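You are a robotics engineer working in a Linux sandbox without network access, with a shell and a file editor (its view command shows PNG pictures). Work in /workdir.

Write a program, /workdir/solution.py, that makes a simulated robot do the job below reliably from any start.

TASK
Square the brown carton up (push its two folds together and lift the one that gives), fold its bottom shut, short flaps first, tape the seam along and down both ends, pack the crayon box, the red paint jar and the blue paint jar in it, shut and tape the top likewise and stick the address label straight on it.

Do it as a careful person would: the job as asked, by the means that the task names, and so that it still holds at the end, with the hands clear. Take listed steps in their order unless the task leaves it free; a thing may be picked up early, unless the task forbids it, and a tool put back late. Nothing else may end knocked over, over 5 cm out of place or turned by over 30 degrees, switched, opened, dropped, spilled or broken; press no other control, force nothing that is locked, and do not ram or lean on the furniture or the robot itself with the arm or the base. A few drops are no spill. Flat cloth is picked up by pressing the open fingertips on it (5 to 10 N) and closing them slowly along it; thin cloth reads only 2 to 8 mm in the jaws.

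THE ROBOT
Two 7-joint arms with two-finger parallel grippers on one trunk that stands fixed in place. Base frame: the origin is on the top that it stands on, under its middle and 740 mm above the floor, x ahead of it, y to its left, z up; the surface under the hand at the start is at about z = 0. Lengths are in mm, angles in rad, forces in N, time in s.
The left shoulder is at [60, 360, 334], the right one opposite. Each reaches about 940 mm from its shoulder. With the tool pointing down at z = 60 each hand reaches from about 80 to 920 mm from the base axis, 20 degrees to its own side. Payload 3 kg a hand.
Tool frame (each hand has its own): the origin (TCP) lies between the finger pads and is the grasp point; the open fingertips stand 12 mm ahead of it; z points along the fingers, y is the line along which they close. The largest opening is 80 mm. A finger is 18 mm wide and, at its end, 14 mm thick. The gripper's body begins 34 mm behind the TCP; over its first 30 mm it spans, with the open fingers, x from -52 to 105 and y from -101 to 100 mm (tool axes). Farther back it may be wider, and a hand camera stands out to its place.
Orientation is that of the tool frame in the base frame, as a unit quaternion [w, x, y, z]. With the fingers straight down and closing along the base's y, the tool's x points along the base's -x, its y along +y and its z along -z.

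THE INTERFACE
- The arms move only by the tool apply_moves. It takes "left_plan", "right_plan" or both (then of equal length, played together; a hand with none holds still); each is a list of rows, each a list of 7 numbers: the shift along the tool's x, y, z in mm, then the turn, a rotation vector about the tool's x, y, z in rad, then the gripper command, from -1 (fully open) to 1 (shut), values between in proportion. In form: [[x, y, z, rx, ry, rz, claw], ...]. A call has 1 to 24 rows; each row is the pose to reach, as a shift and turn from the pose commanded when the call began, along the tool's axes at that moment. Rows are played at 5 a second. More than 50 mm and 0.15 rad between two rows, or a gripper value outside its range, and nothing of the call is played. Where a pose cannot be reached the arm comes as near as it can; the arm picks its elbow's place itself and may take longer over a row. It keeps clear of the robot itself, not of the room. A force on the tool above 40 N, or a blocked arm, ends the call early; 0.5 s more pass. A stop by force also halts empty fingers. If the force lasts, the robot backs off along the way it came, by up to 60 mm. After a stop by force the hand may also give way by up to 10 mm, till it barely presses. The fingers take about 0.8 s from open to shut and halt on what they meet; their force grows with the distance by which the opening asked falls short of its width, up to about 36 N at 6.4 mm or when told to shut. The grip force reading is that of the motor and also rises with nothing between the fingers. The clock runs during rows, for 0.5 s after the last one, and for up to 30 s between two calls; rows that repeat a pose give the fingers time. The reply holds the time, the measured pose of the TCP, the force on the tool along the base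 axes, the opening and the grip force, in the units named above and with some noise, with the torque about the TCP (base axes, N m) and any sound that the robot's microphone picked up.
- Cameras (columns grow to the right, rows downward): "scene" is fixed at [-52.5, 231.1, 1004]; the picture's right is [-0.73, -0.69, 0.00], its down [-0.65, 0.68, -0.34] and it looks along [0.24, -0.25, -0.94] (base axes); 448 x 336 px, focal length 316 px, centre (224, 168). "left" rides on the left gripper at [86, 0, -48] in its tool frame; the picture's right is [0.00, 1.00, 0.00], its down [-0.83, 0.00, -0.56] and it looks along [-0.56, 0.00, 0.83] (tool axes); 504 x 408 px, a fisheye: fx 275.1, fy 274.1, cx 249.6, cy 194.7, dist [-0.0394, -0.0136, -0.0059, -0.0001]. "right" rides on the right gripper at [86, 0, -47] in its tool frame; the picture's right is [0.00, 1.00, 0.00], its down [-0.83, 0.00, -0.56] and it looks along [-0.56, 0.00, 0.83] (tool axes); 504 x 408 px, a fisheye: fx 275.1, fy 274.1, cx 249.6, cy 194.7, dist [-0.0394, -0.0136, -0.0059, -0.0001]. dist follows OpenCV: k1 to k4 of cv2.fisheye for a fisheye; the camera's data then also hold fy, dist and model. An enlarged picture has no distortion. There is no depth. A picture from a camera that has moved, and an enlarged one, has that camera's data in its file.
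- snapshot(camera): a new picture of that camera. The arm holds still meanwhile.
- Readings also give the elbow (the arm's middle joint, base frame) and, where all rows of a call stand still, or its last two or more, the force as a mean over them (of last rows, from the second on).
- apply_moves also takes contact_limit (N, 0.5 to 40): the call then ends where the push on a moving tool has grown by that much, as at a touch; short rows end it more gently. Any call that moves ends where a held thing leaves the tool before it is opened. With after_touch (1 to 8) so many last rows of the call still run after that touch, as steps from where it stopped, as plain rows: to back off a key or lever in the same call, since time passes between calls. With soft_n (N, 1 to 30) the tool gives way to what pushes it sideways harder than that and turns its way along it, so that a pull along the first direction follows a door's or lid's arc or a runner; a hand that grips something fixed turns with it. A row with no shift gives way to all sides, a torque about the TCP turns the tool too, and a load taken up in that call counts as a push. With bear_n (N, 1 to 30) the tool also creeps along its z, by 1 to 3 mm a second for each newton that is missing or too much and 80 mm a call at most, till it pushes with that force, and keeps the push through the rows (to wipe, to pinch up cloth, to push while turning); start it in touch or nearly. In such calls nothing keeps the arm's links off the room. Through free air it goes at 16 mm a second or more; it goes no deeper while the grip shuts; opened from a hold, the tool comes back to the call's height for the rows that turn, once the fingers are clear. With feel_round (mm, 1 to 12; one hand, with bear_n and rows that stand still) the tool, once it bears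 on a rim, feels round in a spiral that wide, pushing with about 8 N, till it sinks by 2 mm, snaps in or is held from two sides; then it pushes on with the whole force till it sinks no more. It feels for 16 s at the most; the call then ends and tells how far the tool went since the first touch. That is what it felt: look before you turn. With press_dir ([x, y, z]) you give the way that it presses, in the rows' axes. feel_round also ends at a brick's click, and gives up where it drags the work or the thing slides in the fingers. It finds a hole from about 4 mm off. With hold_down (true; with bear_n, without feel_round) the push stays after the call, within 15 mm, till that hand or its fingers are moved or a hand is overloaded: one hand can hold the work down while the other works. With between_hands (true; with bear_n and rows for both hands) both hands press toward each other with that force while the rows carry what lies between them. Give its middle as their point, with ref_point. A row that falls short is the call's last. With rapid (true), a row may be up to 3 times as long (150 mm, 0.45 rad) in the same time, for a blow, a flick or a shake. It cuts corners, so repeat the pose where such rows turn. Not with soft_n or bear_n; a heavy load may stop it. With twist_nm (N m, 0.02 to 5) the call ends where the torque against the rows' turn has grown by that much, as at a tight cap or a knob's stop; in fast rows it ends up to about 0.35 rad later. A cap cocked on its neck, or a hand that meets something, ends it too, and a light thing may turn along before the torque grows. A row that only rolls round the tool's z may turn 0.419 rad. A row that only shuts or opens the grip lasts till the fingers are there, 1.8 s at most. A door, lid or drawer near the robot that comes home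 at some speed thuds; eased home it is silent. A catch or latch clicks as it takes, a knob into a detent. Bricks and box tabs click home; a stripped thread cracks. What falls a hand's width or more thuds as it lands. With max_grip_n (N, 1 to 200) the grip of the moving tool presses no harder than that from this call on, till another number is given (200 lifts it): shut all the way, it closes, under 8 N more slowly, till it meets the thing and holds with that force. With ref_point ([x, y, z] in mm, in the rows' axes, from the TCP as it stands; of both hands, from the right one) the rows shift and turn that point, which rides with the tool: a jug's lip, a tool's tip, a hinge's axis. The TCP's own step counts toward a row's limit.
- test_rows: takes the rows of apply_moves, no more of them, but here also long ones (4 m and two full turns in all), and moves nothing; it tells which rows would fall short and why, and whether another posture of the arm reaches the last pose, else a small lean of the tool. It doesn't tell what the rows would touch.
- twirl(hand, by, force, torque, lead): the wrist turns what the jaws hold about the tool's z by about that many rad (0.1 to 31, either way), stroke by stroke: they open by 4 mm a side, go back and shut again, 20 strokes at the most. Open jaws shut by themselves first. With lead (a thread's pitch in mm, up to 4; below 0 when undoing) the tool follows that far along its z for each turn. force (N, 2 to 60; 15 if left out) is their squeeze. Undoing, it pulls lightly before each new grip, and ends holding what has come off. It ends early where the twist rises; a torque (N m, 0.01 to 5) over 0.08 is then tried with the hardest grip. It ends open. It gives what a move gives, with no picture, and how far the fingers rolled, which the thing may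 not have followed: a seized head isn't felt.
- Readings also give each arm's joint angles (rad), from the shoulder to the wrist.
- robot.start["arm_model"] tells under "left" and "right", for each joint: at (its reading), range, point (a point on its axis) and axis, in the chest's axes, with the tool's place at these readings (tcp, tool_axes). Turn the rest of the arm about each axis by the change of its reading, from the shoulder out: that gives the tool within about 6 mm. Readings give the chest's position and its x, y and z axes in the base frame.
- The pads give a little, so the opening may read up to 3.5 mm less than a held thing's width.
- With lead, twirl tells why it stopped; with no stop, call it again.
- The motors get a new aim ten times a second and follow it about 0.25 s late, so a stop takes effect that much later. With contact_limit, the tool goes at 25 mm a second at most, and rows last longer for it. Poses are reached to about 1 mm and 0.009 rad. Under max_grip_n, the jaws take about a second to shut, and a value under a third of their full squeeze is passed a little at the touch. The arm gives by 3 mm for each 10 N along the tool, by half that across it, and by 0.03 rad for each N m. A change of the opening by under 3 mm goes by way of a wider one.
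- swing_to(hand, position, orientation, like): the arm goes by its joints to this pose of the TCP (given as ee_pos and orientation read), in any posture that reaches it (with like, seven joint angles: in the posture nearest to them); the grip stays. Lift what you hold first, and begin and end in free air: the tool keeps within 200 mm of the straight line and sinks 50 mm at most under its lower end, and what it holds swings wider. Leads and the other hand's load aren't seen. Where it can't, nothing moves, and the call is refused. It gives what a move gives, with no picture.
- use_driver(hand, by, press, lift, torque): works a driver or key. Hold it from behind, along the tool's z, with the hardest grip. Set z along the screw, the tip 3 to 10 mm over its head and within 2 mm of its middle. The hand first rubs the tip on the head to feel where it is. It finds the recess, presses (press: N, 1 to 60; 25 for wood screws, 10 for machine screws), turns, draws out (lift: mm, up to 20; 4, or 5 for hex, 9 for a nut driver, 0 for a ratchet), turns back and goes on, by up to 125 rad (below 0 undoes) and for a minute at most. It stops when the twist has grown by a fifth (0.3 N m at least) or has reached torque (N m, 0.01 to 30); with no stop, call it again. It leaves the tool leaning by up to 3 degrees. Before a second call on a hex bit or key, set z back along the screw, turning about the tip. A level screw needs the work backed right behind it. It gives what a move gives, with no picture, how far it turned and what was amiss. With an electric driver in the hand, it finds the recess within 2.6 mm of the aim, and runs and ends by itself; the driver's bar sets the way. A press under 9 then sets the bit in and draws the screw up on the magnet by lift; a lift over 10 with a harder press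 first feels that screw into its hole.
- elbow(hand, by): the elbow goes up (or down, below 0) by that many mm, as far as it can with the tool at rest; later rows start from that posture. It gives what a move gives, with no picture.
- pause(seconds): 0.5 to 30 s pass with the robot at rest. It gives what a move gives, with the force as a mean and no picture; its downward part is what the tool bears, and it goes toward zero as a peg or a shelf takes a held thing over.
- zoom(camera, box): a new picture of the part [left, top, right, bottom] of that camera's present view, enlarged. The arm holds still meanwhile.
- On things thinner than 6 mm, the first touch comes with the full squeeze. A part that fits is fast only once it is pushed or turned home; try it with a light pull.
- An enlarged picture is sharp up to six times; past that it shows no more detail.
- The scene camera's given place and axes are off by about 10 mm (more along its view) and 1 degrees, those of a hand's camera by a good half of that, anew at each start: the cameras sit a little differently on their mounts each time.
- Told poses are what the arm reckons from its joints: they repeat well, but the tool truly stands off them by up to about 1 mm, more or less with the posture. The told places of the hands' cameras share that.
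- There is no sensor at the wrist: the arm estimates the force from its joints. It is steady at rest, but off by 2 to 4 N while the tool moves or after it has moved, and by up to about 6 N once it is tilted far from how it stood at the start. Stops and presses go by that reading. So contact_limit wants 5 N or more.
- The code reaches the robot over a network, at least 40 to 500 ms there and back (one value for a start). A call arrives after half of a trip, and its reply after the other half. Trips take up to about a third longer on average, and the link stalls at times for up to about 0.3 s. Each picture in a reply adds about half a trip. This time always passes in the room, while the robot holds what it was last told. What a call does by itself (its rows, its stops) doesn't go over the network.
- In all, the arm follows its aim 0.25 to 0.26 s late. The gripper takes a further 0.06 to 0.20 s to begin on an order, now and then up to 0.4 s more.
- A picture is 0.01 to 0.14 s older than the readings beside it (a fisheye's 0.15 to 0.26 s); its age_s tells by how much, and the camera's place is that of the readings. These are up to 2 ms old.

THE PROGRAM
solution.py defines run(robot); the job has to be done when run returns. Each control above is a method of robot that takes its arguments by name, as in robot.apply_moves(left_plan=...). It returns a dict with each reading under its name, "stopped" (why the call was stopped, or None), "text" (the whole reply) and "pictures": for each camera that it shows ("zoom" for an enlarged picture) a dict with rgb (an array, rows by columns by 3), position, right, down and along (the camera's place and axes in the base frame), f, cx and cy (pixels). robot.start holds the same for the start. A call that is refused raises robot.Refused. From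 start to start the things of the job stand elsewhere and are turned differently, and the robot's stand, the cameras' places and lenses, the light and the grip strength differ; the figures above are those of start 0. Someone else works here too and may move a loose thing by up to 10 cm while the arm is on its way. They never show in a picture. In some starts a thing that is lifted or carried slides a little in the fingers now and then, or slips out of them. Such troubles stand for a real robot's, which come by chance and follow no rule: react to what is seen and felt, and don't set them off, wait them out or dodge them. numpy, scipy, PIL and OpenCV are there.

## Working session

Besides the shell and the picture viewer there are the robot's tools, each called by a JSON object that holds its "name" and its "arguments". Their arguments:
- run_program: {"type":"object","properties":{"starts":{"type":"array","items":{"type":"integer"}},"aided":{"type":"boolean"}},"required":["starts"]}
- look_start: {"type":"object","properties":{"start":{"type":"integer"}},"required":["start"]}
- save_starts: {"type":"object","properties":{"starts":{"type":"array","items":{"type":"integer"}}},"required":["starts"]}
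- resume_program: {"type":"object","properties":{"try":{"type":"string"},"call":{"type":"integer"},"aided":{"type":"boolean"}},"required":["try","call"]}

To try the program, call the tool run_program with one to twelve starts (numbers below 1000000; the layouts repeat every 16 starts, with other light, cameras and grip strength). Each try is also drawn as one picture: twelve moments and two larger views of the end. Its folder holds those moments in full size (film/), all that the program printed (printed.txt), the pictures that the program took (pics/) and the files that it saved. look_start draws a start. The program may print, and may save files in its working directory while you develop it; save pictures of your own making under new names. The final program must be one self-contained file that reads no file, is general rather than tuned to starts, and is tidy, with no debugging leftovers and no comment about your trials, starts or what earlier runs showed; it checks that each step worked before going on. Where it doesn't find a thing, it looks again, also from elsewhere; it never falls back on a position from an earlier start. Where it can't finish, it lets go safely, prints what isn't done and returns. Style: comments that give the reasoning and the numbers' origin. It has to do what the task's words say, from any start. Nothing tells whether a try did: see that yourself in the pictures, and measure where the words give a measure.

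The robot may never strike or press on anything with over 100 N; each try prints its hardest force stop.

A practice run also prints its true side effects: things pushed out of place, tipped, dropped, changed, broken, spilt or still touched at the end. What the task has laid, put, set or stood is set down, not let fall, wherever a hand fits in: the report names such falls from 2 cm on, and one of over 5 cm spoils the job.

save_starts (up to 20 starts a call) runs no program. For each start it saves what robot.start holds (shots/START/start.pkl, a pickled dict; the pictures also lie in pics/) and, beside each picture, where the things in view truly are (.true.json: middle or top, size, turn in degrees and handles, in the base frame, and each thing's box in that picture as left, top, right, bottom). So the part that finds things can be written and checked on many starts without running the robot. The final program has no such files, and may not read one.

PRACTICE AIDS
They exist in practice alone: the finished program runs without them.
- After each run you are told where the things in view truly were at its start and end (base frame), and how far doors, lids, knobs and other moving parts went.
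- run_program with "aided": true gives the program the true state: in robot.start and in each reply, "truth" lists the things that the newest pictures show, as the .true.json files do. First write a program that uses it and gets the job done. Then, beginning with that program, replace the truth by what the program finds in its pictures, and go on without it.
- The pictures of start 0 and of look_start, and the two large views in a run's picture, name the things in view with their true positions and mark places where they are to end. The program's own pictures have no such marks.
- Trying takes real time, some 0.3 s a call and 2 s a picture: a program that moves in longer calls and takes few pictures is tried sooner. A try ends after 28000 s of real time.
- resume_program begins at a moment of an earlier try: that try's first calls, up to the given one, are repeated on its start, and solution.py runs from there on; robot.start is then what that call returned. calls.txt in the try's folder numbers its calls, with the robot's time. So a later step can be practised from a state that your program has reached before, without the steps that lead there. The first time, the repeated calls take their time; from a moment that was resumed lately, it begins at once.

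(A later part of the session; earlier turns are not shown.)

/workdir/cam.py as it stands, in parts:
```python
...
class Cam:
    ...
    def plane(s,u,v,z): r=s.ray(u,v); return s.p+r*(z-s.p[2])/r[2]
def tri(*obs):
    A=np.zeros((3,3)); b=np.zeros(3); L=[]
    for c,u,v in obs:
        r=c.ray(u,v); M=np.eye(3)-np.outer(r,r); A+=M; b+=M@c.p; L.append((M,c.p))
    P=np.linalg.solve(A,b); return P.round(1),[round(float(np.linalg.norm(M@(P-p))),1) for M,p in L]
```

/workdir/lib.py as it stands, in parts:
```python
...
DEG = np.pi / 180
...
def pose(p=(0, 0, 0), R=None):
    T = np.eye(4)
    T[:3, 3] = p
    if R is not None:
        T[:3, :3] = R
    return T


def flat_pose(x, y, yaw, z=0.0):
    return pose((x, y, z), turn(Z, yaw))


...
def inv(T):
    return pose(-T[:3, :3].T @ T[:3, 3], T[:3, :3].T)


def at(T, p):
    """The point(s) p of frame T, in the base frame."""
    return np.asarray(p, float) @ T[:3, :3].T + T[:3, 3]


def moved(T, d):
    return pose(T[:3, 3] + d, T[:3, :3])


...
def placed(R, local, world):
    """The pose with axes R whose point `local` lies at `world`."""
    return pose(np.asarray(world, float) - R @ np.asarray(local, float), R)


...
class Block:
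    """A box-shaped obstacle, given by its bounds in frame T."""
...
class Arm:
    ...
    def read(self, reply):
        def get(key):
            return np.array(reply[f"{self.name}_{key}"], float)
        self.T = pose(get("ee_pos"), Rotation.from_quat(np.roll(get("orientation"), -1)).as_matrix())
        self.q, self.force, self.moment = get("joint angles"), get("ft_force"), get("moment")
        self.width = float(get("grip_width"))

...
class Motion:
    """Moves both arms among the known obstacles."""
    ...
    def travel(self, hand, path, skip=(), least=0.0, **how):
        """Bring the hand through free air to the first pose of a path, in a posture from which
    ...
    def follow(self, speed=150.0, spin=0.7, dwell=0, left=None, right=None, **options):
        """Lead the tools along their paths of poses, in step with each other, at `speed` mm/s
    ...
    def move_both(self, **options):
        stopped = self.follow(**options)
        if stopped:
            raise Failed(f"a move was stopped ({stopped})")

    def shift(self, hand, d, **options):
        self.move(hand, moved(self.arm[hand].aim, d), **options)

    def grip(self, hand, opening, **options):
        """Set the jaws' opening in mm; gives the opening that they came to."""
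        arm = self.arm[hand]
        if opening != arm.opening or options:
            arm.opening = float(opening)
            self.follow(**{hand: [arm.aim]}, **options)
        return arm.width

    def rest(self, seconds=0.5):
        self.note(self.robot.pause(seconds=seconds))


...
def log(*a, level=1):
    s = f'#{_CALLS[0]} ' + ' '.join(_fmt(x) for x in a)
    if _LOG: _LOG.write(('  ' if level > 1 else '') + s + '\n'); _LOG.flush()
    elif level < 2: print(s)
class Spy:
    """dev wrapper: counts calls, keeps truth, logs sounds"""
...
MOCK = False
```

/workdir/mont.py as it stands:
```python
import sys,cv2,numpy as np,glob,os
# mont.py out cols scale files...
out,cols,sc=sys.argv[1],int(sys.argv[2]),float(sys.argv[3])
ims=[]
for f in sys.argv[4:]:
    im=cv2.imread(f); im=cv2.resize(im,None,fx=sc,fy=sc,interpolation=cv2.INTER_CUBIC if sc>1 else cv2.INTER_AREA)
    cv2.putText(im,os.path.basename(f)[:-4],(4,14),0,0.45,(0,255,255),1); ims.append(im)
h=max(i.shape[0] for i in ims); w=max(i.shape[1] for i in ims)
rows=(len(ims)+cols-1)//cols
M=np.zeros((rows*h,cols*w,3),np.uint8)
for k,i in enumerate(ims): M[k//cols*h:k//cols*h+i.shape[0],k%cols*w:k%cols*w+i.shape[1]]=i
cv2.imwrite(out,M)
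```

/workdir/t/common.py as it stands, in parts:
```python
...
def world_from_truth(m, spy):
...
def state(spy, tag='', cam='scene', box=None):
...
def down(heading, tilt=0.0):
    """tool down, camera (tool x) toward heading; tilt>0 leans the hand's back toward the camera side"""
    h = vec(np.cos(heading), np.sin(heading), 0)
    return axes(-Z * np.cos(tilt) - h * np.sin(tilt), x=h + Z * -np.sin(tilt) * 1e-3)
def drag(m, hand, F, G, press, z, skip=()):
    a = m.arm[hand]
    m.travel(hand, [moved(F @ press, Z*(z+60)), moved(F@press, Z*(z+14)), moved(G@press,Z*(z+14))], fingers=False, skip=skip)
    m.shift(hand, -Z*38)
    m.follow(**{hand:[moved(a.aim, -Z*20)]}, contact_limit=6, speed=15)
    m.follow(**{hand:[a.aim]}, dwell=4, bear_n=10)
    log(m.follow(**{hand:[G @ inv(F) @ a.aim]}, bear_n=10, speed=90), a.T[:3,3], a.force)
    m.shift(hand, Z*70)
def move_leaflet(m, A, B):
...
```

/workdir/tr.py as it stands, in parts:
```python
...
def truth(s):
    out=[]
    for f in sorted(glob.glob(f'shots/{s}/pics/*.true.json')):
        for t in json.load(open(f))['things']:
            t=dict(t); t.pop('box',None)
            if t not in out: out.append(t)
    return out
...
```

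```bash
cd /workdir && cat src/c_motion.py src/dev.py
```

```text
class Arm:
    """What is known of one arm: its latest readings and the pose and opening last ordered."""

    def __init__(self, name, start):
        chest = pose(start["chest position"], np.array(start["chest axes"]).T)
        self.name, self.chain = name, Chain(start["arm_model"][name], chest)
        self.read(start)
        self.aim, self.opening = self.T.copy(), min(self.width, 80.0)
        self.load = np.zeros((0, 4))    # what it holds, as spheres in the tool frame

    def read(self, reply):
        def get(key):
            return np.array(reply[f"{self.name}_{key}"], float)
        self.T = pose(get("ee_pos"), Rotation.from_quat(np.roll(get("orientation"), -1)).as_matrix())
        self.q, self.force, self.moment = get("joint angles"), get("ft_force"), get("moment")
        self.width = float(get("grip_width"))

    def on_tool(self, opening=None, fingers=True, load=None):
        """Spheres that ride on the tool. A finger is 14 mm thick at its end and 26 at its root."""
        half = (self.opening if opening is None else opening) / 2
        tips = [(0, s * (half + y), z, r) for s in (-1, 1)
                for y, z, r in ((7, 3, 10), (10, -12, 11), (17, -27, 13))]
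        return np.vstack([HAND_BALLS] + [tips] * fingers + [self.load if load is None else load])

    def as_obstacle(self, q=None):
        centres, radii = self.chain.balls(self.q if q is None else q, self.on_tool())
        return Balls(centres[0], radii)


HAND_BALLS = hand_balls()
NO_LOAD = np.zeros((0, 4))


class Motion:
    """Moves both arms among the known obstacles."""

    def __init__(self, robot):
        self.robot = robot
        self.arm = {hand: Arm(hand, robot.start) for hand in OTHER}
        self.reply = robot.start
        self.random = np.random.default_rng(0)
        self.things = {}                # name -> list of obstacles
        # The robot's own fixed parts: the camera mast (it leans back by 1 in 4), its foot and
        # bracket, and the arms' feet.
        heights = np.arange(100, 1150, 35.0)
        mast = np.column_stack([np.maximum(25 - heights / 4, -165), 0 * heights, heights])
        self.frame = [Balls(mast, np.where(heights > 850, 100.0, 24.0)), Post((0, 0), 50, 90),
                      Block(pose(), (-150, -32, 75), (72, 32, 112))]
        for arm in self.arm.values():
            foot = arm.chain.shoulder * (1, 1, 0)
            self.frame += [Post(foot, 74, 140), Block(pose(foot), (-155, -95, 0), (-35, 95, 90))]

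    # -------------------------------------------------------------- planning

    def clearance(self, hand, Q, skip=(), extra=(), other=True, **tool):
        """Least distance (mm) of each posture from the table, the robot and the things."""
        arm = self.arm[hand]
        P, r = arm.chain.balls(Q, arm.on_tool(**tool))
        near_shoulder, beyond_elbow = 8, 15     # counts of Chain's spheres, from the foot out
        own = norm(P[:, beyond_elbow:, None] - P[:, None, :near_shoulder])
        least = (own - r[beyond_elbow:, None] - r[:near_shoulder]).min((1, 2))
        P, r = P[:, near_shoulder - 2:], r[near_shoulder - 2:]
        shapes = self.frame + list(extra) + [self.arm[OTHER[hand]].as_obstacle()] * other
        shapes += [s for name, parts in self.things.items() if name not in skip for s in parts]
        free = P[..., 2]
        for shape in shapes:
            free = np.minimum(free, shape.distance(P))
        return np.minimum(least, (free - r).min(1))

    def postures(self, hand, path, seeds=None, **how):
        """Ways for the arm to follow a path of tool poses, best first: their joint tracks
        (n, steps, 7) and their margins. A margin is the least clearance in mm, and no more
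        than 100 mm for each radian left to a joint's stop."""
        arm = self.arm[hand]
        chain = arm.chain
        if seeds is None:
            seeds = np.vstack([arm.q, chain.q0, self.random.uniform(chain.low, chain.high, (70, 7))])
        Q, error = chain.solve(seeds, path[0], 40)
        tracks = Q[error < 0.5, None]
        for T in densify(path, 30, 0.15)[1:]:
            if len(tracks):
                Q, error = chain.solve(tracks[:, -1], T, 5)
                smooth = (error < 0.5) & (np.abs(Q - tracks[:, -1]).max(1) < 0.55)
                tracks = np.concatenate([tracks, Q[:, None]], 1)[smooth]
        if not len(tracks):
            return tracks, np.zeros(0)
        free = self.clearance(hand, tracks.reshape(-1, 7), **how).reshape(tracks.shape[:2])
        play = np.minimum(tracks - chain.low, chain.high - tracks).min((1, 2))
        margin = np.minimum(free.min(1), 100 * play)
        merit = (np.minimum(margin, 25) + 15 * np.minimum(play, 0.5)
                 - 1.5 * norm(tracks[:, 0] - arm.q) - 2 * np.abs(tracks[:, :, 2]).mean(1))
        order = np.argsort(-merit)
        return tracks[order], margin[order]

    def margin(self, hand, path, **how):
        margins = self.postures(hand, path, **how)[1]
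        return margins[0] if len(margins) else -np.inf

    def route(self, hand, goal, skip):
        """Postures from the present one to the goal with free straight ways between them
        (two random trees grown toward each other, then shortened)."""
        arm = self.arm[hand]
        ends = np.array([arm.q, goal])
        at_ends = self.clearance(hand, ends, skip)

        def reach(a, b):
            """How much of the way from a to b is free: by 25 mm, or less close to a tight end."""
            s = np.linspace(0, 1, 2 + int(np.abs(b - a).max() / 0.04))
            Q = a + s[:, None] * (b - a)
            needed = np.minimum(25, (at_ends - 2 + 15 * norm(Q[:, None] - ends)).min(1))
            blocked = np.flatnonzero(self.clearance(hand, Q, skip) < needed)
            return s[max(blocked[0] - 2, 0)] if len(blocked) else 1.0

        def grow(tree, target, stride):
            branch = min(tree, key=lambda b: norm(b[-1] - target))
            step = (target - branch[-1]) * min(1, stride / (norm(target - branch[-1]) + 1e-9))
            part = reach(branch[-1], branch[-1] + step)
            if part > 0:
                tree.append(branch + [branch[-1] + part * step])
            return part

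        if reach(*ends) == 1:
            return list(ends)
        trees = [[[ends[0]]], [[ends[1]]]]
        for k in range(1500):
            mine, theirs = trees[k % 2], trees[1 - k % 2]
            middle = ends[0] + self.random.uniform() * (ends[1] - ends[0])
            sample = middle + self.random.normal(0, min(0.3 + k / 200, 1.5), 7)
            sample = np.clip(sample, arm.chain.low + 0.1, arm.chain.high - 0.1)
            if grow(mine, sample, 0.9) > 0 and grow(theirs, mine[-1][-1], np.inf) == 1:
                break
        else:
            return None
        way = trees[0][-1] + trees[1][-1][-2::-1]
        for _ in range(3):
            way = [a + s * (b - a) for a, b in zip(way, way[1:]) for s in (0, 0.5)] + way[-1:]
            short, i = [way[0]], 0
            while i < len(way) - 1:
                i = next(j for j in range(len(way) - 1, i, -1) if j == i + 1 or reach(way[i], way[j]) == 1)
                short.append(way[i])
            way = short[::-1]
        return way[::-1]

    # -------------------------------------------------------------- moving

    def note(self, reply):
        self.reply = reply
        for arm in self.arm.values():
            arm.read(reply)
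        return reply["stopped"]

    def swing(self, hand, q, T=None):
        """Go to a posture by the joints, in pieces short enough that swing_to takes them straight."""
        arm = self.arm[hand]
        first = arm.q
        n = max(1, int(np.ceil(np.abs((q - first) * (1, 1, 1, 1, 0.7, 0.7, 0.3)).max() / 0.7)))
        for k in range(1, n + 1):
            like = first + (q - first) * k / n
            goal = T if k == n and T is not None else arm.chain.tool_pose(like)
            turned = np.roll(Rotation.from_matrix(goal[:3, :3]).as_quat(), 1)
            try:
                stopped = self.note(self.robot.swing_to(hand=hand, position=goal[:3, 3].tolist(),
                                                        orientation=turned.tolist(), like=like.tolist()))
            except self.robot.Refused as why:
                log("refused", hand, like, why)  #DEV
                return False
            arm.aim = arm.T.copy() if stopped else goal
            log("swing", hand, arm.T[:3, 3], "q", arm.q, "off", np.abs(arm.q - like).max(), stopped, level=1 if stopped or np.abs(arm.q - like).max() > 0.15 else 2)  #DEV
            if stopped or np.abs(arm.q - like).max() > 0.35:
                return False
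        return True

    def travel(self, hand, path, skip=(), least=0.0, **how):
        """Bring the hand through free air to the first pose of a path, in a posture from which
        the rest of it can be followed. Things in `skip` may be touched on that rest only."""
        for attempt in range(6):
            tracks, margins = self.postures(hand, path, skip=skip, **how)
            good = tracks[margins > least]
            log("travel", hand, path[0][:3, 3], "margins", margins[:3], level=1 if attempt or not len(good) or margins[0] < 5 else 2)  #DEV
            way = self.route(hand, good[attempt // 2 % len(good), 0], ()) if len(good) else None
            if way and all(self.swing(hand, q) for q in way[1:-1]) and self.swing(hand, way[-1], path[0]):
                return
        raise Failed(f"the {hand} hand found no way to {np.round(path[0][:3, 3])}")

    def follow(self, speed=150.0, spin=0.7, dwell=0, left=None, right=None, **options):
        """Lead the tools along their paths of poses, in step with each other, at `speed` mm/s
        and `spin` rad/s at most. Gives why the robot stopped, or None."""
        paths = {h: [self.arm[h].aim] + list(p) for h, p in (("left", left), ("right", right)) if p is not None}
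        rows = {h: [] for h in paths}
        for i in range(1, min(map(len, paths.values()))):
            n = max(steps_between(p[i - 1], p[i], speed / 5, spin / 5) for p in paths.values())
            for h, p in paths.items():
                rows[h] += [between(p[i - 1], p[i], k / n) for k in range(1, n + 1)]
        rows = {h: r + r[-1:] * dwell for h, r in rows.items()}
        for first in range(0, min(map(len, rows.values())), 24):
            plans = {}
            for h in rows:
                arm = self.arm[h]
                steps = [inv(arm.aim) @ T for T in rows[h][first:first + 24]]
                plans[h + "_plan"] = [[*S[:3, 3].tolist(), *rotvec(S[:3, :3]).tolist(), 1 - arm.opening / 40]
                                      for S in steps]
                arm.aim = rows[h][first + len(steps) - 1]
            stopped = self.note(self.robot.apply_moves(**plans, **options))
            for h in rows:
                arm = self.arm[h]
                log("rows", h, "t", self.reply["t"], arm.T[:3, 3], "err", arm.T[:3, 3] - arm.aim[:3, 3], gap(arm.T, arm.aim)[1], "F", arm.force, "w", arm.width, "q", arm.q, stopped, level=1 if stopped else 2)  #DEV
                off, askew = gap(arm.T, arm.aim)
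                if not stopped and "bear_n" not in options and (off > 14 or askew > 0.12):
                    stopped = "the arm fell short"
                if stopped or "bear_n" in options:
                    arm.aim = arm.T.copy()
            if stopped:
                return stopped
        return None

    def move(self, hand, *path, **options):
        """Follow a path with one hand; a stop is a failure."""
        self.move_both(**{hand: path}, **options)

    def move_both(self, **options):
        stopped = self.follow(**options)
        if stopped:
            raise Failed(f"a move was stopped ({stopped})")

    def shift(self, hand, d, **options):
        self.move(hand, moved(self.arm[hand].aim, d), **options)

    def grip(self, hand, opening, **options):
        """Set the jaws' opening in mm; gives the opening that they came to."""
        arm = self.arm[hand]
        if opening != arm.opening or options:
            arm.opening = float(opening)
            self.follow(**{hand: [arm.aim]}, **options)
        return arm.width

    def rest(self, seconds=0.5):
        self.note(self.robot.pause(seconds=seconds))


import pickle, json, os, time, traceback
np.set_printoptions(precision=2, suppress=True, linewidth=200)
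_LOG = open('log.txt', 'a') if '/runs/' in os.getcwd() else None
_CALLS = [0]
def _fmt(x):
    if isinstance(x, np.ndarray):
        return '[' + ' '.join(_fmt(v) for v in x) + ']'
    if isinstance(x, (float, np.floating)):
        return f'{x:.1f}' if abs(x) >= 10 else f'{x:.2f}'
    if isinstance(x, (list, tuple)): return '(' + ' '.join(_fmt(v) for v in x) + ')'
    return str(x).split('; the commanded')[0].replace('the force on the tool changed by as much as was asked','touch')
def log(*a, level=1):
    s = f'#{_CALLS[0]} ' + ' '.join(_fmt(x) for x in a)
    if _LOG: _LOG.write(('  ' if level > 1 else '') + s + '\n'); _LOG.flush()
    elif level < 2: print(s)
class Spy:
    """dev wrapper: counts calls, keeps truth, logs sounds"""
    def __init__(s, robot):
        s._r = robot; s.start = robot.start; s.Refused = robot.Refused; s.truth = {}
        s._take(robot.start)
    def _take(s, r):
        jars = []
        for t in r.get('truth') or []:
            t = dict(t); t.pop('box', None); t['call'] = _CALLS[0]
            if t['name'] == 'paint jar': jars.append(t)
            s.truth[t['name']] = t
        if jars: s.truth['jars'] = jars
    def __getattr__(s, n):
        f = getattr(s._r, n)
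        def g(**k):
            r = f(**k)
            if n != 'test_rows': _CALLS[0] += 1
            s._take(r)
            for line in r.get('text', '').split('\n'):
                if line and n != 'test_rows' and not line.startswith(('t:', 'stopped', 'stops so far', 'left_', 'right_', 'chest', 'left joints', 'right joints', 'pictures')): log('TEXT', line[:300], level=2 if n in ('zoom', 'snapshot') else 1)
            return r
        return g
MOCK = False
```

```bash
cd /workdir && cat t/common.py t/e1.py t/e2.py mock.py ws.py last.sh cam.py tr.py build.py
```

```text
def leaflet_shapes(T):
    lean = T @ pose((0, -96, 0), turn(X, -28 * DEG))
    return [Block(lean, (-212, 0, 0), (212, 20, 302)), Block(T, (-212, 10, 0), (212, 98, 195))]
def world_from_truth(m, spy):
    t = spy.truth
    fp = lambda n: flat_pose(*t[n]['centre'][:2], t[n]['yaw'] * DEG)
    if 'carton leaflet' in t: m.things['leaflet'] = leaflet_shapes(fp('carton leaflet'))
    else: m.things['leaflet'] = leaflet_shapes(flat_pose(510, -165, -90 * DEG))
    if 'goods board' in t: m.things['goods'] = [Block(fp('goods board'), (-85, -80, 0), (85, 80, 46))]
    m.things['feeder'] = [Block(flat_pose(60, 165, 0), (-85, -60, 0), (60, 60, 76))]
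    m.things['gun'] = [Post((188, -480), 56, 58), Block(flat_pose(170, -515, 10 * DEG), (-155, -35, 0), (153, 0, 56))]
    m.things["wall"] = [Block(pose(), (722, -2000, 0), (900, 2000, 2000)), Block(pose(), (-900, -1300, 0), (900, -1070, 2000))]
def state(spy, tag='', cam='scene', box=None):
    r = spy.zoom(camera=cam, box=box) if box else spy.snapshot(camera=cam)
    s = []
    for t in r.get('truth') or []:
        n = t['name']
        if n.startswith('brown carton') and 'now' in t: s.append(n[13:].replace(' flap', '').replace('bottom', 'B').replace('top', 'T') + f"={t['now']:.0f}")
        elif n in ('brown carton',) or 'tape' in n: s.append(f"{n} {t.get('centre')} yaw {t.get('yaw')} tilt {t.get('tilt')};")
    log('STATE', tag, ' '.join(sorted(s)))
    return r
def down(heading, tilt=0.0):
    """tool down, camera (tool x) toward heading; tilt>0 leans the hand's back toward the camera side"""
    h = vec(np.cos(heading), np.sin(heading), 0)
    return axes(-Z * np.cos(tilt) - h * np.sin(tilt), x=h + Z * -np.sin(tilt) * 1e-3)
def drag(m, hand, F, G, press, z, skip=()):
    a = m.arm[hand]
    m.travel(hand, [moved(F @ press, Z*(z+60)), moved(F@press, Z*(z+14)), moved(G@press,Z*(z+14))], fingers=False, skip=skip)
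    m.shift(hand, -Z*38)
    m.follow(**{hand:[moved(a.aim, -Z*20)]}, contact_limit=6, speed=15)
    m.follow(**{hand:[a.aim]}, dwell=4, bear_n=10)
    log(m.follow(**{hand:[G @ inv(F) @ a.aim]}, bear_n=10, speed=90), a.T[:3,3], a.force)
    m.shift(hand, Z*70)
def move_leaflet(m, A, B):
    R = m.arm['right']
    g = pose((0, -94, 0), turn(X, -27.5 * DEG)) @ pose((0, 0, 287), axes(-Z, x=X))
    up = pose((0, 0, -50))
    m.grip('right', 50)
    m.travel('right', [A@g@up, A@g, B@g, B@g@up], skip=('leaflet',))
    m.move('right', A@g, speed=60); m.robot.snapshot(camera='right'); f0=R.force
    log('leaflet width', m.grip('right', 0), R.force-f0)
    m.move('right', moved(A@g,Z*4)); m.rest(); log(R.force-f0, R.moment)
    m.move('right', moved(B@g,Z*4), B@g)
    m.grip('right', 50); m.move('right', B@g@up)
    m.things['leaflet'] = leaflet_shapes(B)
CAMT = pose((86,0,-48), Rotation.from_matrix(np.array([[0,1,0],[-0.827,0,-0.562],[-0.562,0,0.827]]).T).as_matrix())
def campose(pos, target, right):
    return pose(pos, axes(vec(*target)-vec(*pos), x=right)) @ inv(CAMT)
def run(robot):
    spy = Spy(robot); m = Motion(spy); world_from_truth(m, spy)
    L, R = m.arm['left'], m.arm['right']
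    box=[190,60,370,195]
    m.move_both(left=[moved(L.aim, Z*80)], right=[moved(R.aim, Z*80)])
    F = flat_pose(111, -165, -90*DEG); G = flat_pose(287, -120, -90*DEG)
    press = pose((-50, 50, 45), down(90*DEG))
    m.travel('left', [F @ press, moved(F@press, -Z*20), moved(G@press,-Z*20)], fingers=False)
    log(m.follow(left=[moved(L.aim, -Z*40)], contact_limit=6, speed=20), L.T[:3,3], L.force)
    log(m.follow(left=[L.aim], dwell=4, bear_n=10), L.T[:3,3], L.force)
    log(m.follow(left=[G @ inv(F) @ L.aim], bear_n=10, speed=50), L.T[:3,3], L.force)
    m.shift('left', Z*50)
    m.shift('left', Y*110)
    state(spy, 'dragged', box=box)
    if not MOCK: t = spy.truth["brown carton"]; G = flat_pose(*t['centre'][:2], t['yaw']*DEG)
    m.grip('left', 40); m.grip('right', 40)
    def lp(x, h, tilt): return G @ placed(down(np.pi, tilt*DEG), (-9,0,12), (x,0,h))
    def rp(x, h, tilt): return G @ placed(down(np.pi, -tilt*DEG), (9,0,12), (x,0,h))
    m.travel('left', [lp(-110,40,0), lp(-110,2,0), lp(-100,2,0), lp(-100,40,42)], fingers=False, least=-3)
    m.travel('right', [rp(250,60,10), rp(250,4,10), rp(200,100,10), rp(100,130,10)], fingers=False)
    m.move_both(left=[lp(-110,1.5,0), lp(-101,1.5,0)], right=[rp(250,4,10), rp(243,4,10)], speed=50)
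    log(L.force,R.force)
    for x in (240,238,236.5):
        m.move_both(right=[rp(x,4,10)], speed=20); log(x,L.force,R.force)
    state(spy, 'pushed', box=box)
    def at_angle(a):
        s = np.clip((a-45)/40,0,1); r=a*DEG
        h = 1.5+38*s
        xl = -101 if s==0 else -100+max(h-4,0)/np.tan(r)*0-4*s
        return lp(xl,h,42*s), rp(100+140*np.cos(r)+4*np.sin(r)-3.5, 4+140*np.sin(r)-5-min(a/4,10), 10)
    a0=2
    for a1 in (20,45,70,90):
        ps=[at_angle(a) for a in np.linspace(a0,a1,5)[1:]]; a0=a1
        log(a1, m.follow(left=[p[0] for p in ps], right=[p[1] for p in ps], speed=50), L.force,R.force)
        state(spy, a1, box=box)
    for a1 in (80,70,55):
        ps=[at_angle(a) for a in np.linspace(a0,a1,3)[1:]]; a0=a1
        log(a1, m.follow(right=[p[1] for p in ps], speed=50), L.force,R.force)
        state(spy, a1, box=box)
box=[215,5,375,125]
def run(robot):
    spy = Spy(robot); m = Motion(spy); world_from_truth(m, spy)
    L, R = m.arm['left'], m.arm['right']
    m.move_both(left=[moved(L.aim, Z*80)], right=[moved(R.aim, Z*80)])
    move_leaflet(m, flat_pose(510,-165,-90*DEG), flat_pose(510,-820,-90*DEG))
    F = flat_pose(111, -165, -90*DEG); G = flat_pose(510, -165, -90*DEG)
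    drag(m,'left',F,G,pose((-40,45,0),down(90*DEG)),10)
    m.shift('left', Y*130)
    state(spy, 'dragged', box=box)
    if not MOCK: t = spy.truth["brown carton"]; G = flat_pose(*t['centre'][:2], t['yaw']*DEG)
    m.grip('left', 40); m.grip('right', 40)
    def lp(x, h, tilt): return G @ placed(down(np.pi, tilt*DEG), (-9,0,12.4), (x,0,h))
    def rp(x, h, tilt): return G @ placed(down(np.pi, -tilt*DEG), (9,0,12.4), (x,0,h))
    m.travel('left', [lp(-110,40,0), lp(-110,2,0), lp(-100,2,6)], fingers=False)
    m.travel('right', [rp(250,60,10), rp(250,9,25), rp(240,4,-12)], fingers=False)
    for hl,tl,hr,tr in ((3.5,6,9,15),(1.5,0,5,10),(3.5,6,4,-12),(3.5,6,7,15),(5,8,10.5,15),(1.5,-8,4,-12),(1.5,0,9,20),(3.5,6,5,10)):
        m.move_both(left=[lp(-106,hl+5,tl),lp(-106,hl,tl), lp(-100,hl,tl)], right=[rp(246,hr+5,tr),rp(246,hr,tr), rp(240,hr,tr)], speed=50)
        f0=L.force[1]-R.force[1]; out=[]
        m.move_both(left=[lp(-98,hl,tl)]*2, right=[rp(238,hr,tr),rp(238,hr+12,tr)], speed=20)
        out.append((L.force[1]-R.force[1]-f0)/2)
        for c in (3.5,5,6.5,8,9.5):
            m.follow(left=[lp(-100+c,hl,tl)], right=[rp(240-c,hr+12,tr)], speed=20)
            out.append((L.force[1]-R.force[1]-f0)/2)
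            if out[-1]>22: break
        log('TEST',(hl,tl,hr,tr),out, at(L.T,(-9,0,12.4))[2], at(R.T,(9,0,12.4))[2])
        state(spy, '', box=box)
        m.follow(left=[lp(-98,hl,tl),lp(-98,hl,tl),lp(-106,hl,tl)], right=[rp(238,hr+12,tr),rp(238,hr,tr),rp(246,hr,tr)], speed=30)
import sys,pickle,runpy,numpy as np
from scipy.spatial.transform import Rotation
import lib
from lib import *
from tr import truth
class Mock:
    class Refused(Exception): pass
    def __init__(s,start):
        s.start=pickle.load(open(f'/workdir/shots/{start}/start.pkl','rb')); s.tr=truth(start); s.start['truth']=s.tr
        s.a={h:Arm(h,s.start) for h in OTHER}; s.t=0; s.n=0; s.trace=[]
    def rep(s,stopped=None):
        r={'stopped':stopped,'t':round(s.t,1),'text':'','pictures':{}}; s.n+=1
        for h,a in s.a.items():
            T=a.chain.tool_pose(a.q)
            r.update({h+'_ee_pos':T[:3,3],h+'_orientation':np.roll(Rotation.from_matrix(T[:3,:3]).as_quat(),1),h+'_joint angles':a.q,h+'_ft_force':[0,0,0],h+'_moment':[0,0,0],h+'_grip_width':a.opening})
        return r
    def swing_to(s,hand,position,orientation,like=None):
        a=s.a[hand]; a.aim=pose(position,Rotation.from_quat(np.roll(orientation,-1)).as_matrix())
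        a.q=a.chain.solve(np.array(like),a.aim,20)[0][0]; s.t+=1.5; return s.rep()
    def apply_moves(s,left_plan=None,right_plan=None,**k):
        for h,p in (('left',left_plan),('right',right_plan)):
            if p is None: continue
            a=s.a[h]; A=a.aim; assert 1<=len(p)<=24
            for row in p:
                T=A@pose(row[:3],turn(row[3:6],1)); d=gap(T,a.aim); assert d[0]<=50.01 and d[1]<=0.1501,d
                a.aim=T; a.q=a.chain.solve(a.q,T,8)[0][0]; a.opening=(1-row[6])*40
            n=len(p)
        s.t+=n/5+.5
        return s.rep('the force on the tool changed by as much as was asked' if 'contact_limit' in k else None)
    def pause(s,seconds): s.t+=seconds; return s.rep()
    def snapshot(s,camera): r=s.rep(); r['pictures']={camera:s.start['pictures'][camera]}; return r
    def zoom(s,camera,box): r=s.rep(); r['pictures']={'zoom':s.start['pictures']['scene']}; return r
if __name__=='__main__':
    m=Mock(int(sys.argv[1])); g=runpy.run_path('/workdir/solution.py'); g['run'].__globals__['MOCK']=True
    g['run'](m); print('mock ok',m.t,'s',m.n,'calls')
from mock import *
import lib; lib.log=lambda *a,**k:None
exec(open('t/common.py').read())
mk=Mock(14); spy=Spy(mk); m=Motion(spy); world_from_truth(m,spy); del m.things['goods']
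def best(hand,path,**k):
    c=m.arm[hand].chain
    tr,mg=m.postures(hand,path,seeds=m.random.uniform(c.low,c.high,(200,7)),other=False,**k)
    if not len(tr): return '   --   '
    return f'{mg[0]:3.0f}/{np.minimum(tr[0]-c.low,c.high-tr[0]).min():.2f}'
#!/bin/bash
# last.sh [cols scale] : log of the last run + montage of its zoom pictures
d=$(ls -d /workdir/runs/* | tail -1); echo $d
grep -v '^  ' $d/log.txt | cut -c1-${W:-260} | tail -${N:-60}
rm -f /workdir/v/m.png; f=$(ls $d/pics/*.png | grep -v '/000_' | tail -${P:-12})
[ -n "$f" ] && python3 /workdir/mont.py /workdir/v/m.png ${1:-4} ${2:-0.8} $f
import json,cv2,numpy as np
class Cam:
    def __init__(s,f):
        if isinstance(f,str):
            d=json.load(open(f[:-4]+'.json')); s.im=cv2.imread(f)
        else: d=f; s.im=d['rgb'][:,:,::-1].copy()
        s.d=d; s.p=np.array(d['position']); s.R=np.array([d['right'],d['down'],d['along']]).T
        s.K=np.array([[d['f'],0,d['cx']],[0,d.get('fy',d['f']),d['cy']],[0,0,1]]); s.fish=d.get('model')=='fisheye'
    def ray(s,u,v):
        if s.fish: n=cv2.fisheye.undistortPoints(np.array([[[u,v]]],float),s.K,np.array(s.d['dist']))[0,0]
        else: n=(np.array([u,v])-s.K[:2,2])/s.K[[0,1],[0,1]]
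        r=s.R@np.r_[n,1]; return r/np.linalg.norm(r)
    def proj(s,P):
        P=np.asarray(P,float); c=(P-s.p)@s.R
        if s.fish:
            r=np.hypot(c[...,0],c[...,1]); th=np.arctan2(r,c[...,2]); k=s.d['dist']
            n=c[...,:2]*(th*(1+k[0]*th**2+k[1]*th**4+k[2]*th**6+k[3]*th**8)/(r+1e-9))[...,None]
        else: n=c[...,:2]/c[...,2:]
        return n*s.K[[0,1],[0,1]]+s.K[:2,2]
    def plane(s,u,v,z): r=s.ray(u,v); return s.p+r*(z-s.p[2])/r[2]
def tri(*obs):
    A=np.zeros((3,3)); b=np.zeros(3); L=[]
    for c,u,v in obs:
        r=c.ray(u,v); M=np.eye(3)-np.outer(r,r); A+=M; b+=M@c.p; L.append((M,c.p))
    P=np.linalg.solve(A,b); return P.round(1),[round(float(np.linalg.norm(M@(P-p))),1) for M,p in L]
import json,glob,sys
def truth(s):
    out=[]
    for f in sorted(glob.glob(f'shots/{s}/pics/*.true.json')):
        for t in json.load(open(f))['things']:
            t=dict(t); t.pop('box',None)
            if t not in out: out.append(t)
    return out
if __name__=='__main__':
    names=set()
    for s in range(16): names|={t['name'] for t in truth(s)}
    for n in sorted(names):
        if 'shirt' in n or 'rag' in n or 'cloth' in n or 'flap' in n: print(n); continue
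        print(n)
        for s in range(16):
            for t in truth(s):
                if t['name']==n: print('  ',s,' '.join(f'{k}={v}' for k,v in t.items() if k not in('name','tilt','foot_top_z')).replace('.0',''))
import sys,glob,re
# build.py test.py  -> dev solution ; build.py final -> tidy solution
parts=[open(f).read() for f in sorted(glob.glob('/workdir/src/[a-z]_*.py'))]
body=''.join(parts)
if sys.argv[1]=='final':
    body=''.join(l for l in body.splitlines(True) if '#DEV' not in l).rstrip()+'\n'
    open('/workdir/solution.py','w').write(body)
else:
    dev=open('/workdir/src/dev.py').read()
    open('/workdir/lib.py','w').write(body+dev)
    open('/workdir/solution.py','w').write(body+dev+''.join(open(f).read() for f in sys.argv[1:]))
compile(open('/workdir/solution.py').read(),'solution.py','exec')
```

View /workdir/start0/pics/000_scene.png

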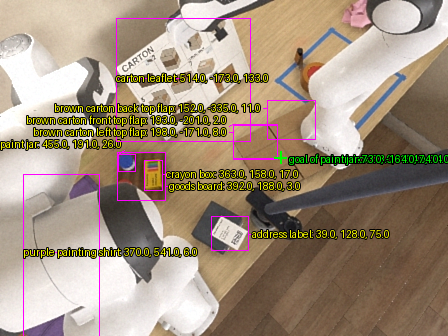

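```bash
cd /workdir && ls runs runs/012_start14/pics && python3 mont.py v/m.png 3 1.0 runs/012_start14/pics/006_right.png runs/012_start14/pics/008_right.png runs/012_start14/pics/012_left.png; python3 -c "
from tr import truth
for t in truth(14):
    if 'shirt' not in t['name'] and 'rag' not in t['name']: print(t)
"
```

```text
runs:
002_start1
003_start0
004_start0
005_start14
006_start14
007_start14
008_start14
009_start14
010_start14
011_start14
012_start14

runs/012_start14/pics:
000_left.json
000_left.png
000_right.json
000_right.png
000_scene.json
000_scene.png
006_right.json
006_right.png
008_right.json
008_right.png
012_left.json
012_left.png
{'name': 'crayon box', 'centre': [337.0, 247.0, 17.0], 'size': [95.0, 52.0, 22.0], 'yaw': -176.0, 'tilt': 0, 'foot_top_z': [6.0, 28.0]}
{'name': 'brown carton inside', 'top': [68.0, -165.0, 74.0], 'size': [188.0, 128.0], 'yaw': -90.0}
{'name': 'paint jar', 'centre': [384.0, 161.0, 26.0], 'size': [48.0, 48.0, 40.0], 'yaw': -179.0, 'tilt': 0, 'foot_top_z': [6.0, 46.0]}
{'name': 'paint jar', 'centre': [294.0, 159.0, 26.0], 'size': [48.0, 48.0, 40.0], 'yaw': -179.0, 'tilt': 0, 'foot_top_z': [6.0, 46.0]}
{'name': 'address label', 'centre': [22.0, 165.0, 75.0], 'size': [62.0, 90.0, 0.0], 'yaw': -90.0, 'tilt': 0, 'foot_top_z': [74.0, 76.0]}
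{'name': 'carton leaflet', 'centre': [510.0, -165.0, 133.0], 'size': [420.0, 193.0, 265.0], 'yaw': -90.0, 'tilt': 0, 'foot_top_z': [0.0, 265.0]}
{'name': 'goods board', 'centre': [338.0, 205.0, 3.0], 'size': [170.0, 160.0, 6.0], 'yaw': -179.0, 'tilt': 0, 'foot_top_z': [0.0, 6.0]}
```

View /workdir/v/m.png

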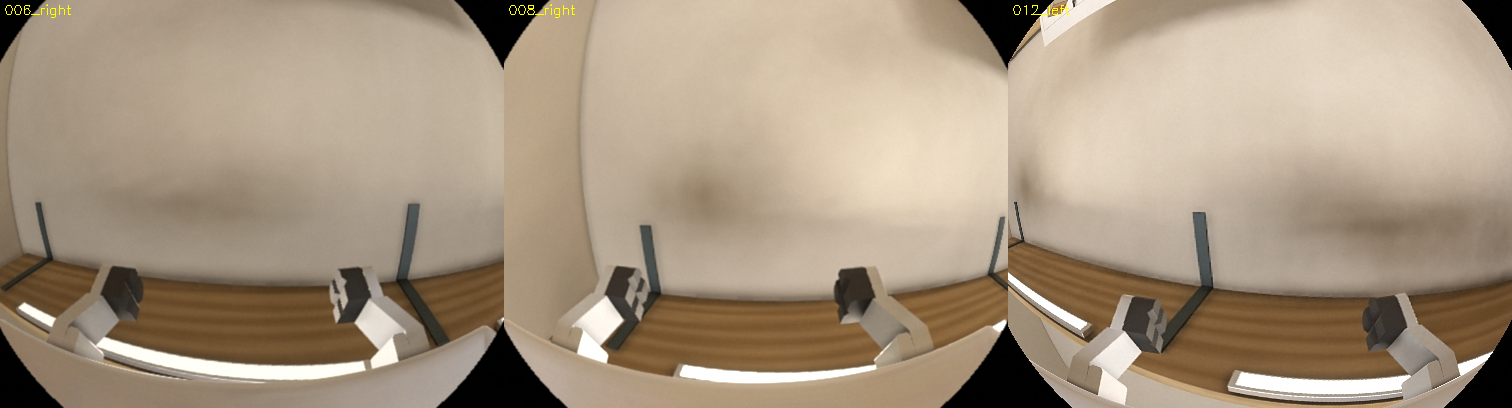

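```bash
cd /workdir && python3 -c "
from cam import *
d='runs/012_start14/pics/'
a,b,c=Cam(d+'006_right.png'),Cam(d+'008_right.png'),Cam(d+'012_left.png')
print(a.p,b.p,c.p)
print('bracket corner',tri((a,404,281),(b,996-504,274),(c,1207-1008,289)))
print('bracket bottom',tri((a,414,204),(b,1002-504,217),(c,1199-1008,212)))
print('bracket2 corner',tri((a,48,260),(b,654-504,294)))
print('bracket2 end',tri((a,4,290),(b,614-504,348)))
print('lamp end',tri((a,22,308),(b,680-504,372)))
for z in (740,): print('front edge',c.plane(1060-1008,345,z), c.plane(1130-1008,378,z))
"

```

```text
[ 331.2 -400.9  478.9] [ 301.1 -720.5  449.3] [331.2  49.8 479.8]
bracket corner (array([ 738.7, -162.7,  732.5]), [9.9, 9.2, 14.5])
bracket bottom (array([ 757.5, -168.6,  588.5]), [4.4, 8.0, 12.4])
bracket2 corner (array([ 748.6, -973.3,  736.6]), [2.5, 2.5])
bracket2 end (array([ 563.4, -968.8,  739.5]), [1.6, 1.6])
lamp end (array([ 540.6, -845.8,  732.8]), [2.0, 2.0])
front edge [ 464.63814302 -299.99842571  740.        ] [ 477.29224558 -158.58160945  740.        ]
```

```bash
cd /workdir && ls v | head -50; ls runs/003_start0/pics runs/004_start0/pics | head -80
```

```text
all.png
l.png
m.png
s0.png
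runs/003_start0/pics:
000_left.json
000_left.png
000_right.json
000_right.png
000_scene.json
000_scene.png
003_right.json
003_right.png
004_zoom.json
004_zoom.png
006_right.json
006_right.png
009_right.json
009_right.png
010_zoom.json
010_zoom.png
012_right.json
012_right.png
013_zoom.json
013_zoom.png
015_right.json
015_right.png
016_zoom.json
016_zoom.png
019_right.json
019_right.png
020_zoom.json
020_zoom.png
022_left.json
022_left.png
024_left.json
024_left.png
025_zoom.json
025_zoom.png
026_scene.json
026_scene.png
027_zoom.json
027_zoom.png

runs/004_start0/pics:
000_left.json
000_left.png
000_right.json
000_right.png
000_scene.json
000_scene.png
003_zoom.json
003_zoom.png
004_zoom.json
004_zoom.png
007_zoom.json
007_zoom.png
009_zoom.json
009_zoom.png
011_zoom.json
011_zoom.png
012_zoom.json
012_zoom.png
015_zoom.json
015_zoom.png
017_zoom.json
017_zoom.png
020_zoom.json
020_zoom.png
024_zoom.json
024_zoom.png
025_zoom.json
025_zoom.png
027_zoom.json
027_zoom.png
028_zoom.json
028_zoom.png
030_zoom.json
030_zoom.png
```

```bash
cd /workdir && python3 mont.py v/m.png 5 0.7 runs/004_start0/pics/0*_zoom.png runs/003_start0/pics/004_zoom.png
```

```text
(no output)
```

View /workdir/v/m.png

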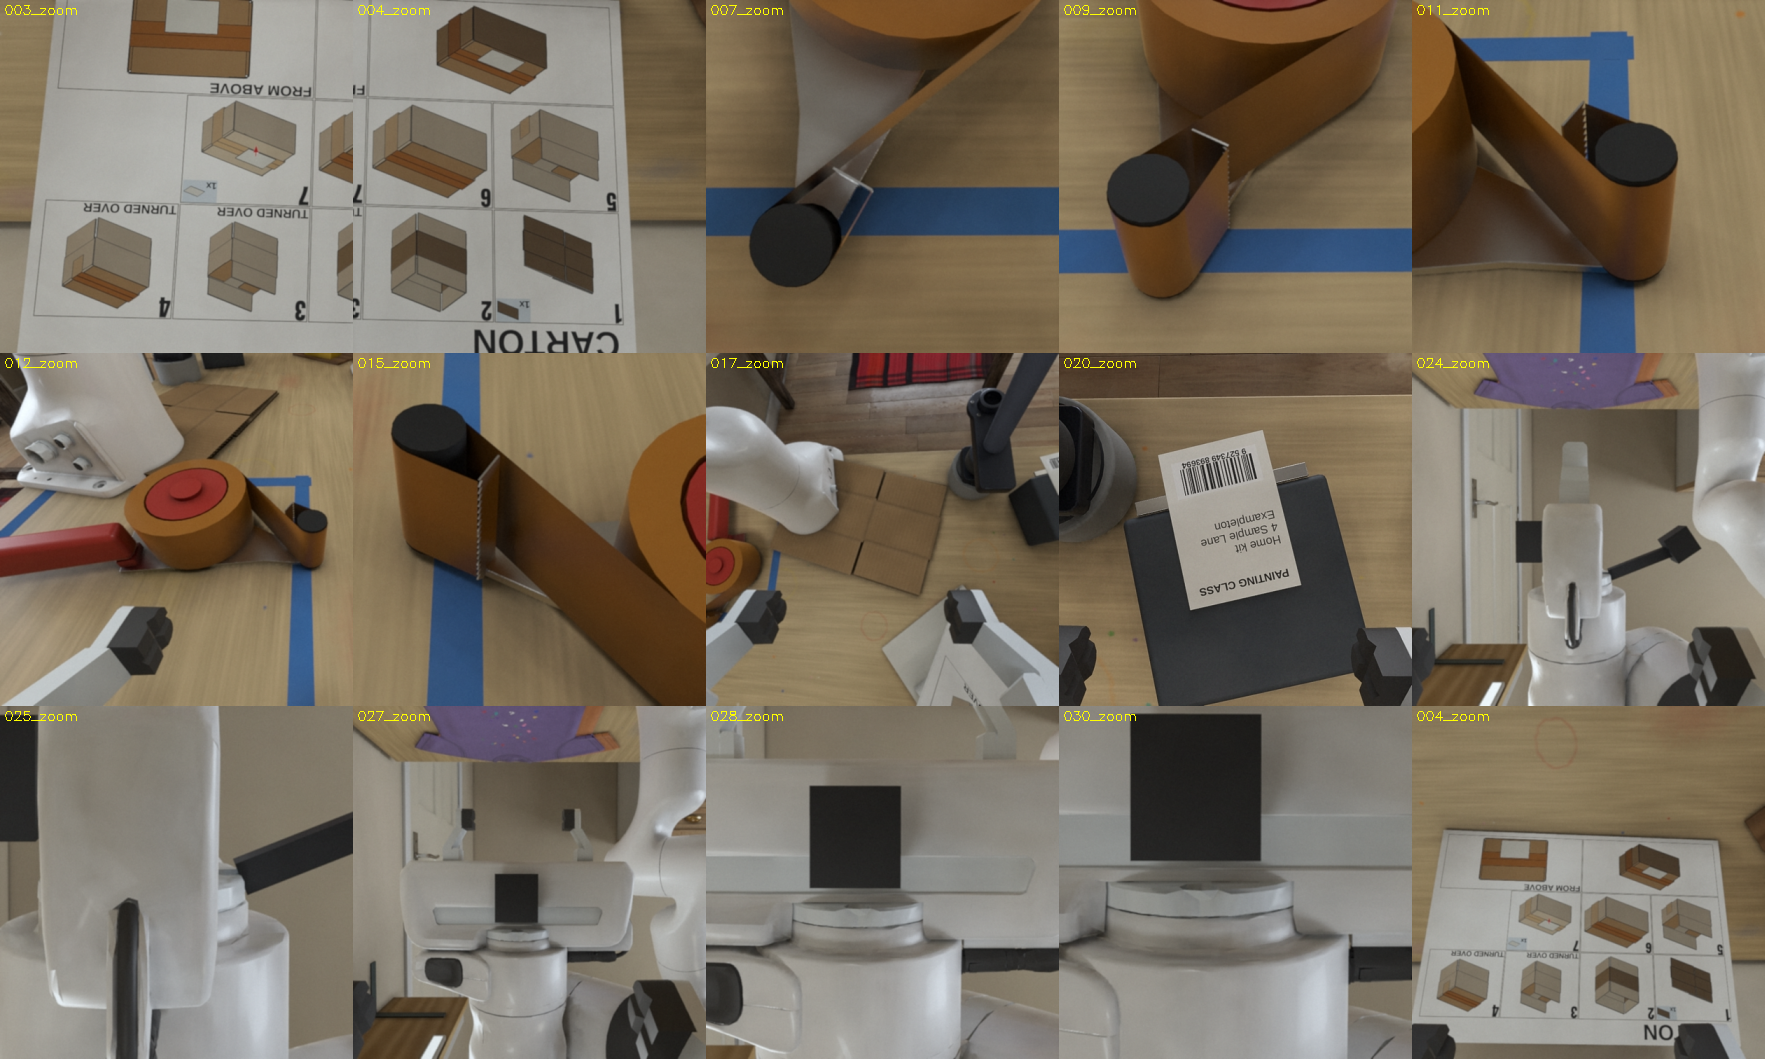

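```bash
cd /workdir && python3 - <<'E'
s=open('t/common.py').read()
s=s.replace("Block(pose(), (-900, -1300, 0), (900, -1070, 2000))]","Block(pose(), (-900, -1300, 0), (900, -1070, 2000)), Block(pose(), (450,-2000,712),(900,2000,1100))]")
open('t/common.py','w').write(s)
E
cat > t/e4.py <<'E'
box=[215,5,375,125]
def run(robot):
    spy = Spy(robot); m = Motion(spy); world_from_truth(m, spy)
    L, R = m.arm['left'], m.arm['right']
    m.move_both(left=[moved(L.aim, Z*80)], right=[moved(R.aim, Z*80)])
    move_leaflet(m, flat_pose(510,-165,-90*DEG), flat_pose(510,-820,-90*DEG))
    F = flat_pose(111, -165, -90*DEG); G = flat_pose(480, -135, -90*DEG)
    drag(m,'left',F,G,pose((-40,45,0),down(90*DEG)),10)
    m.shift('left', Y*130)
    state(spy, 'dragged', box=box)
    if not MOCK: t = spy.truth["brown carton"]; G = flat_pose(*t['centre'][:2], t['yaw']*DEG)
    m.grip('left', 50); m.grip('right', 50)
    def lp(x, h, tilt): return G @ placed(down(np.pi, tilt*DEG), (-9,0,12.4), (x,0,h+18*np.sin(tilt*DEG)))
    def rp(x, h, tilt): return G @ placed(down(np.pi, -tilt*DEG), (9,0,12.4), (x,0,h))
    m.travel('left', [lp(-110,40,7), lp(-110,2,7), lp(-100,6,30)], fingers=False, least=-5)
    m.travel('right', [rp(250,60,10), rp(250,9,10), rp(220,60,0), rp(110,140,0)], fingers=False)
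    m.move_both(left=[lp(-108,8,7)], right=[rp(248,10,10)], speed=80)
    m.move_both(left=[lp(-108,0.8,7),lp(-100,0.8,7)], right=[rp(248,6,10),rp(240,6,10)], speed=30)
    f0=L.force[1]-R.force[1]
    def rep(tag): log(tag,'F',(L.force[1]-R.force[1]-f0)/2, L.force,R.force, at(inv(G)@L.T,(-9,0,12.4)), at(inv(G)@R.T,(9,0,12.4)))
    rep('touch')
    def at_angle(a,c):
        r=a*DEG; s=np.clip((a-45)/35,0,1)
        return lp(-100-4*np.sin(r)+c, 0.8+6*s, 7+23*s), rp(100+140*np.cos(r)+3*np.sin(r)-c, 4+140*np.sin(r)-3*np.cos(r), 10-10*min(a/40,1))
    a0,c0=2,0
    for a1,c1 in ((2,2),(7,2),(7,8),(12,8),(20,7),(40,5),(60,4),(80,4)):
        ps=[at_angle(a,c) for a,c in zip(np.linspace(a0,a1,4)[1:],np.linspace(c0,c1,4)[1:])]; a0,c0=a1,c1
        st=m.follow(left=[p[0] for p in ps], right=[p[1] for p in ps], speed=50); rep((a1,c1,st))
        if c1>2: state(spy, a1, box=box)
    for a1 in (72,64,56,45):
        st=m.follow(right=[at_angle(a1,0)[1]], speed=50); rep((a1,st))
        state(spy, a1, box=box)
    m.rest(10); state(spy,'later',box=box)
E
python3 build.py t/common.py t/e4.py && python3 mock.py 14 | tail -30 | cut -c1-200
```

```text
#2 travel right [571.6 -165.0 298.9] margins [-10.7 -10.7 -10.7]
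#2 travel right [571.6 -165.0 298.9] margins [-10.7 -10.7 -10.7]
#2 travel right [571.6 -165.0 298.9] margins [-10.7 -10.7 -10.7]
#2 travel right [571.6 -165.0 298.9] margins [-10.7 -10.7 -10.7]
#2 travel right [571.6 -165.0 298.9] margins [-10.7 -10.7 -10.7]
#2 travel right [571.6 -165.0 298.9] margins [-10.7 -10.7 -10.7]Traceback (most recent call last):
  File "/workdir/mock.py", line 35, in <module>
    g['run'](m); print('mock ok',m.t,'s',m.n,'calls')
    ~~~~~~~~^^^
  File "/workdir/solution.py", line 569, in run
    move_leaflet(m, flat_pose(510,-165,-90*DEG), flat_pose(510,-820,-90*DEG))
    ~~~~~~~~~~~~^^^^^^^^^^^^^^^^^^^^^^^^^^^^^^^^^^^^^^^^^^^^^^^^^^^^^^^^^^^^^
  File "/workdir/solution.py", line 554, in move_leaflet
    m.travel('right', [A@g@up, A@g, B@g, B@g@up], skip=('leaflet',))
    ~~~~~~~~^^^^^^^^^^^^^^^^^^^^^^^^^^^^^^^^^^^^^^^^^^^^^^^^^^^^^^^^
  File "/workdir/solution.py", line 420, in travel
    raise Failed(f"the {hand} hand found no way to {np.round(path[0][:3, 3])}")
<run_path>.Failed: the right hand found no way to [ 572. -165.  299.]
```

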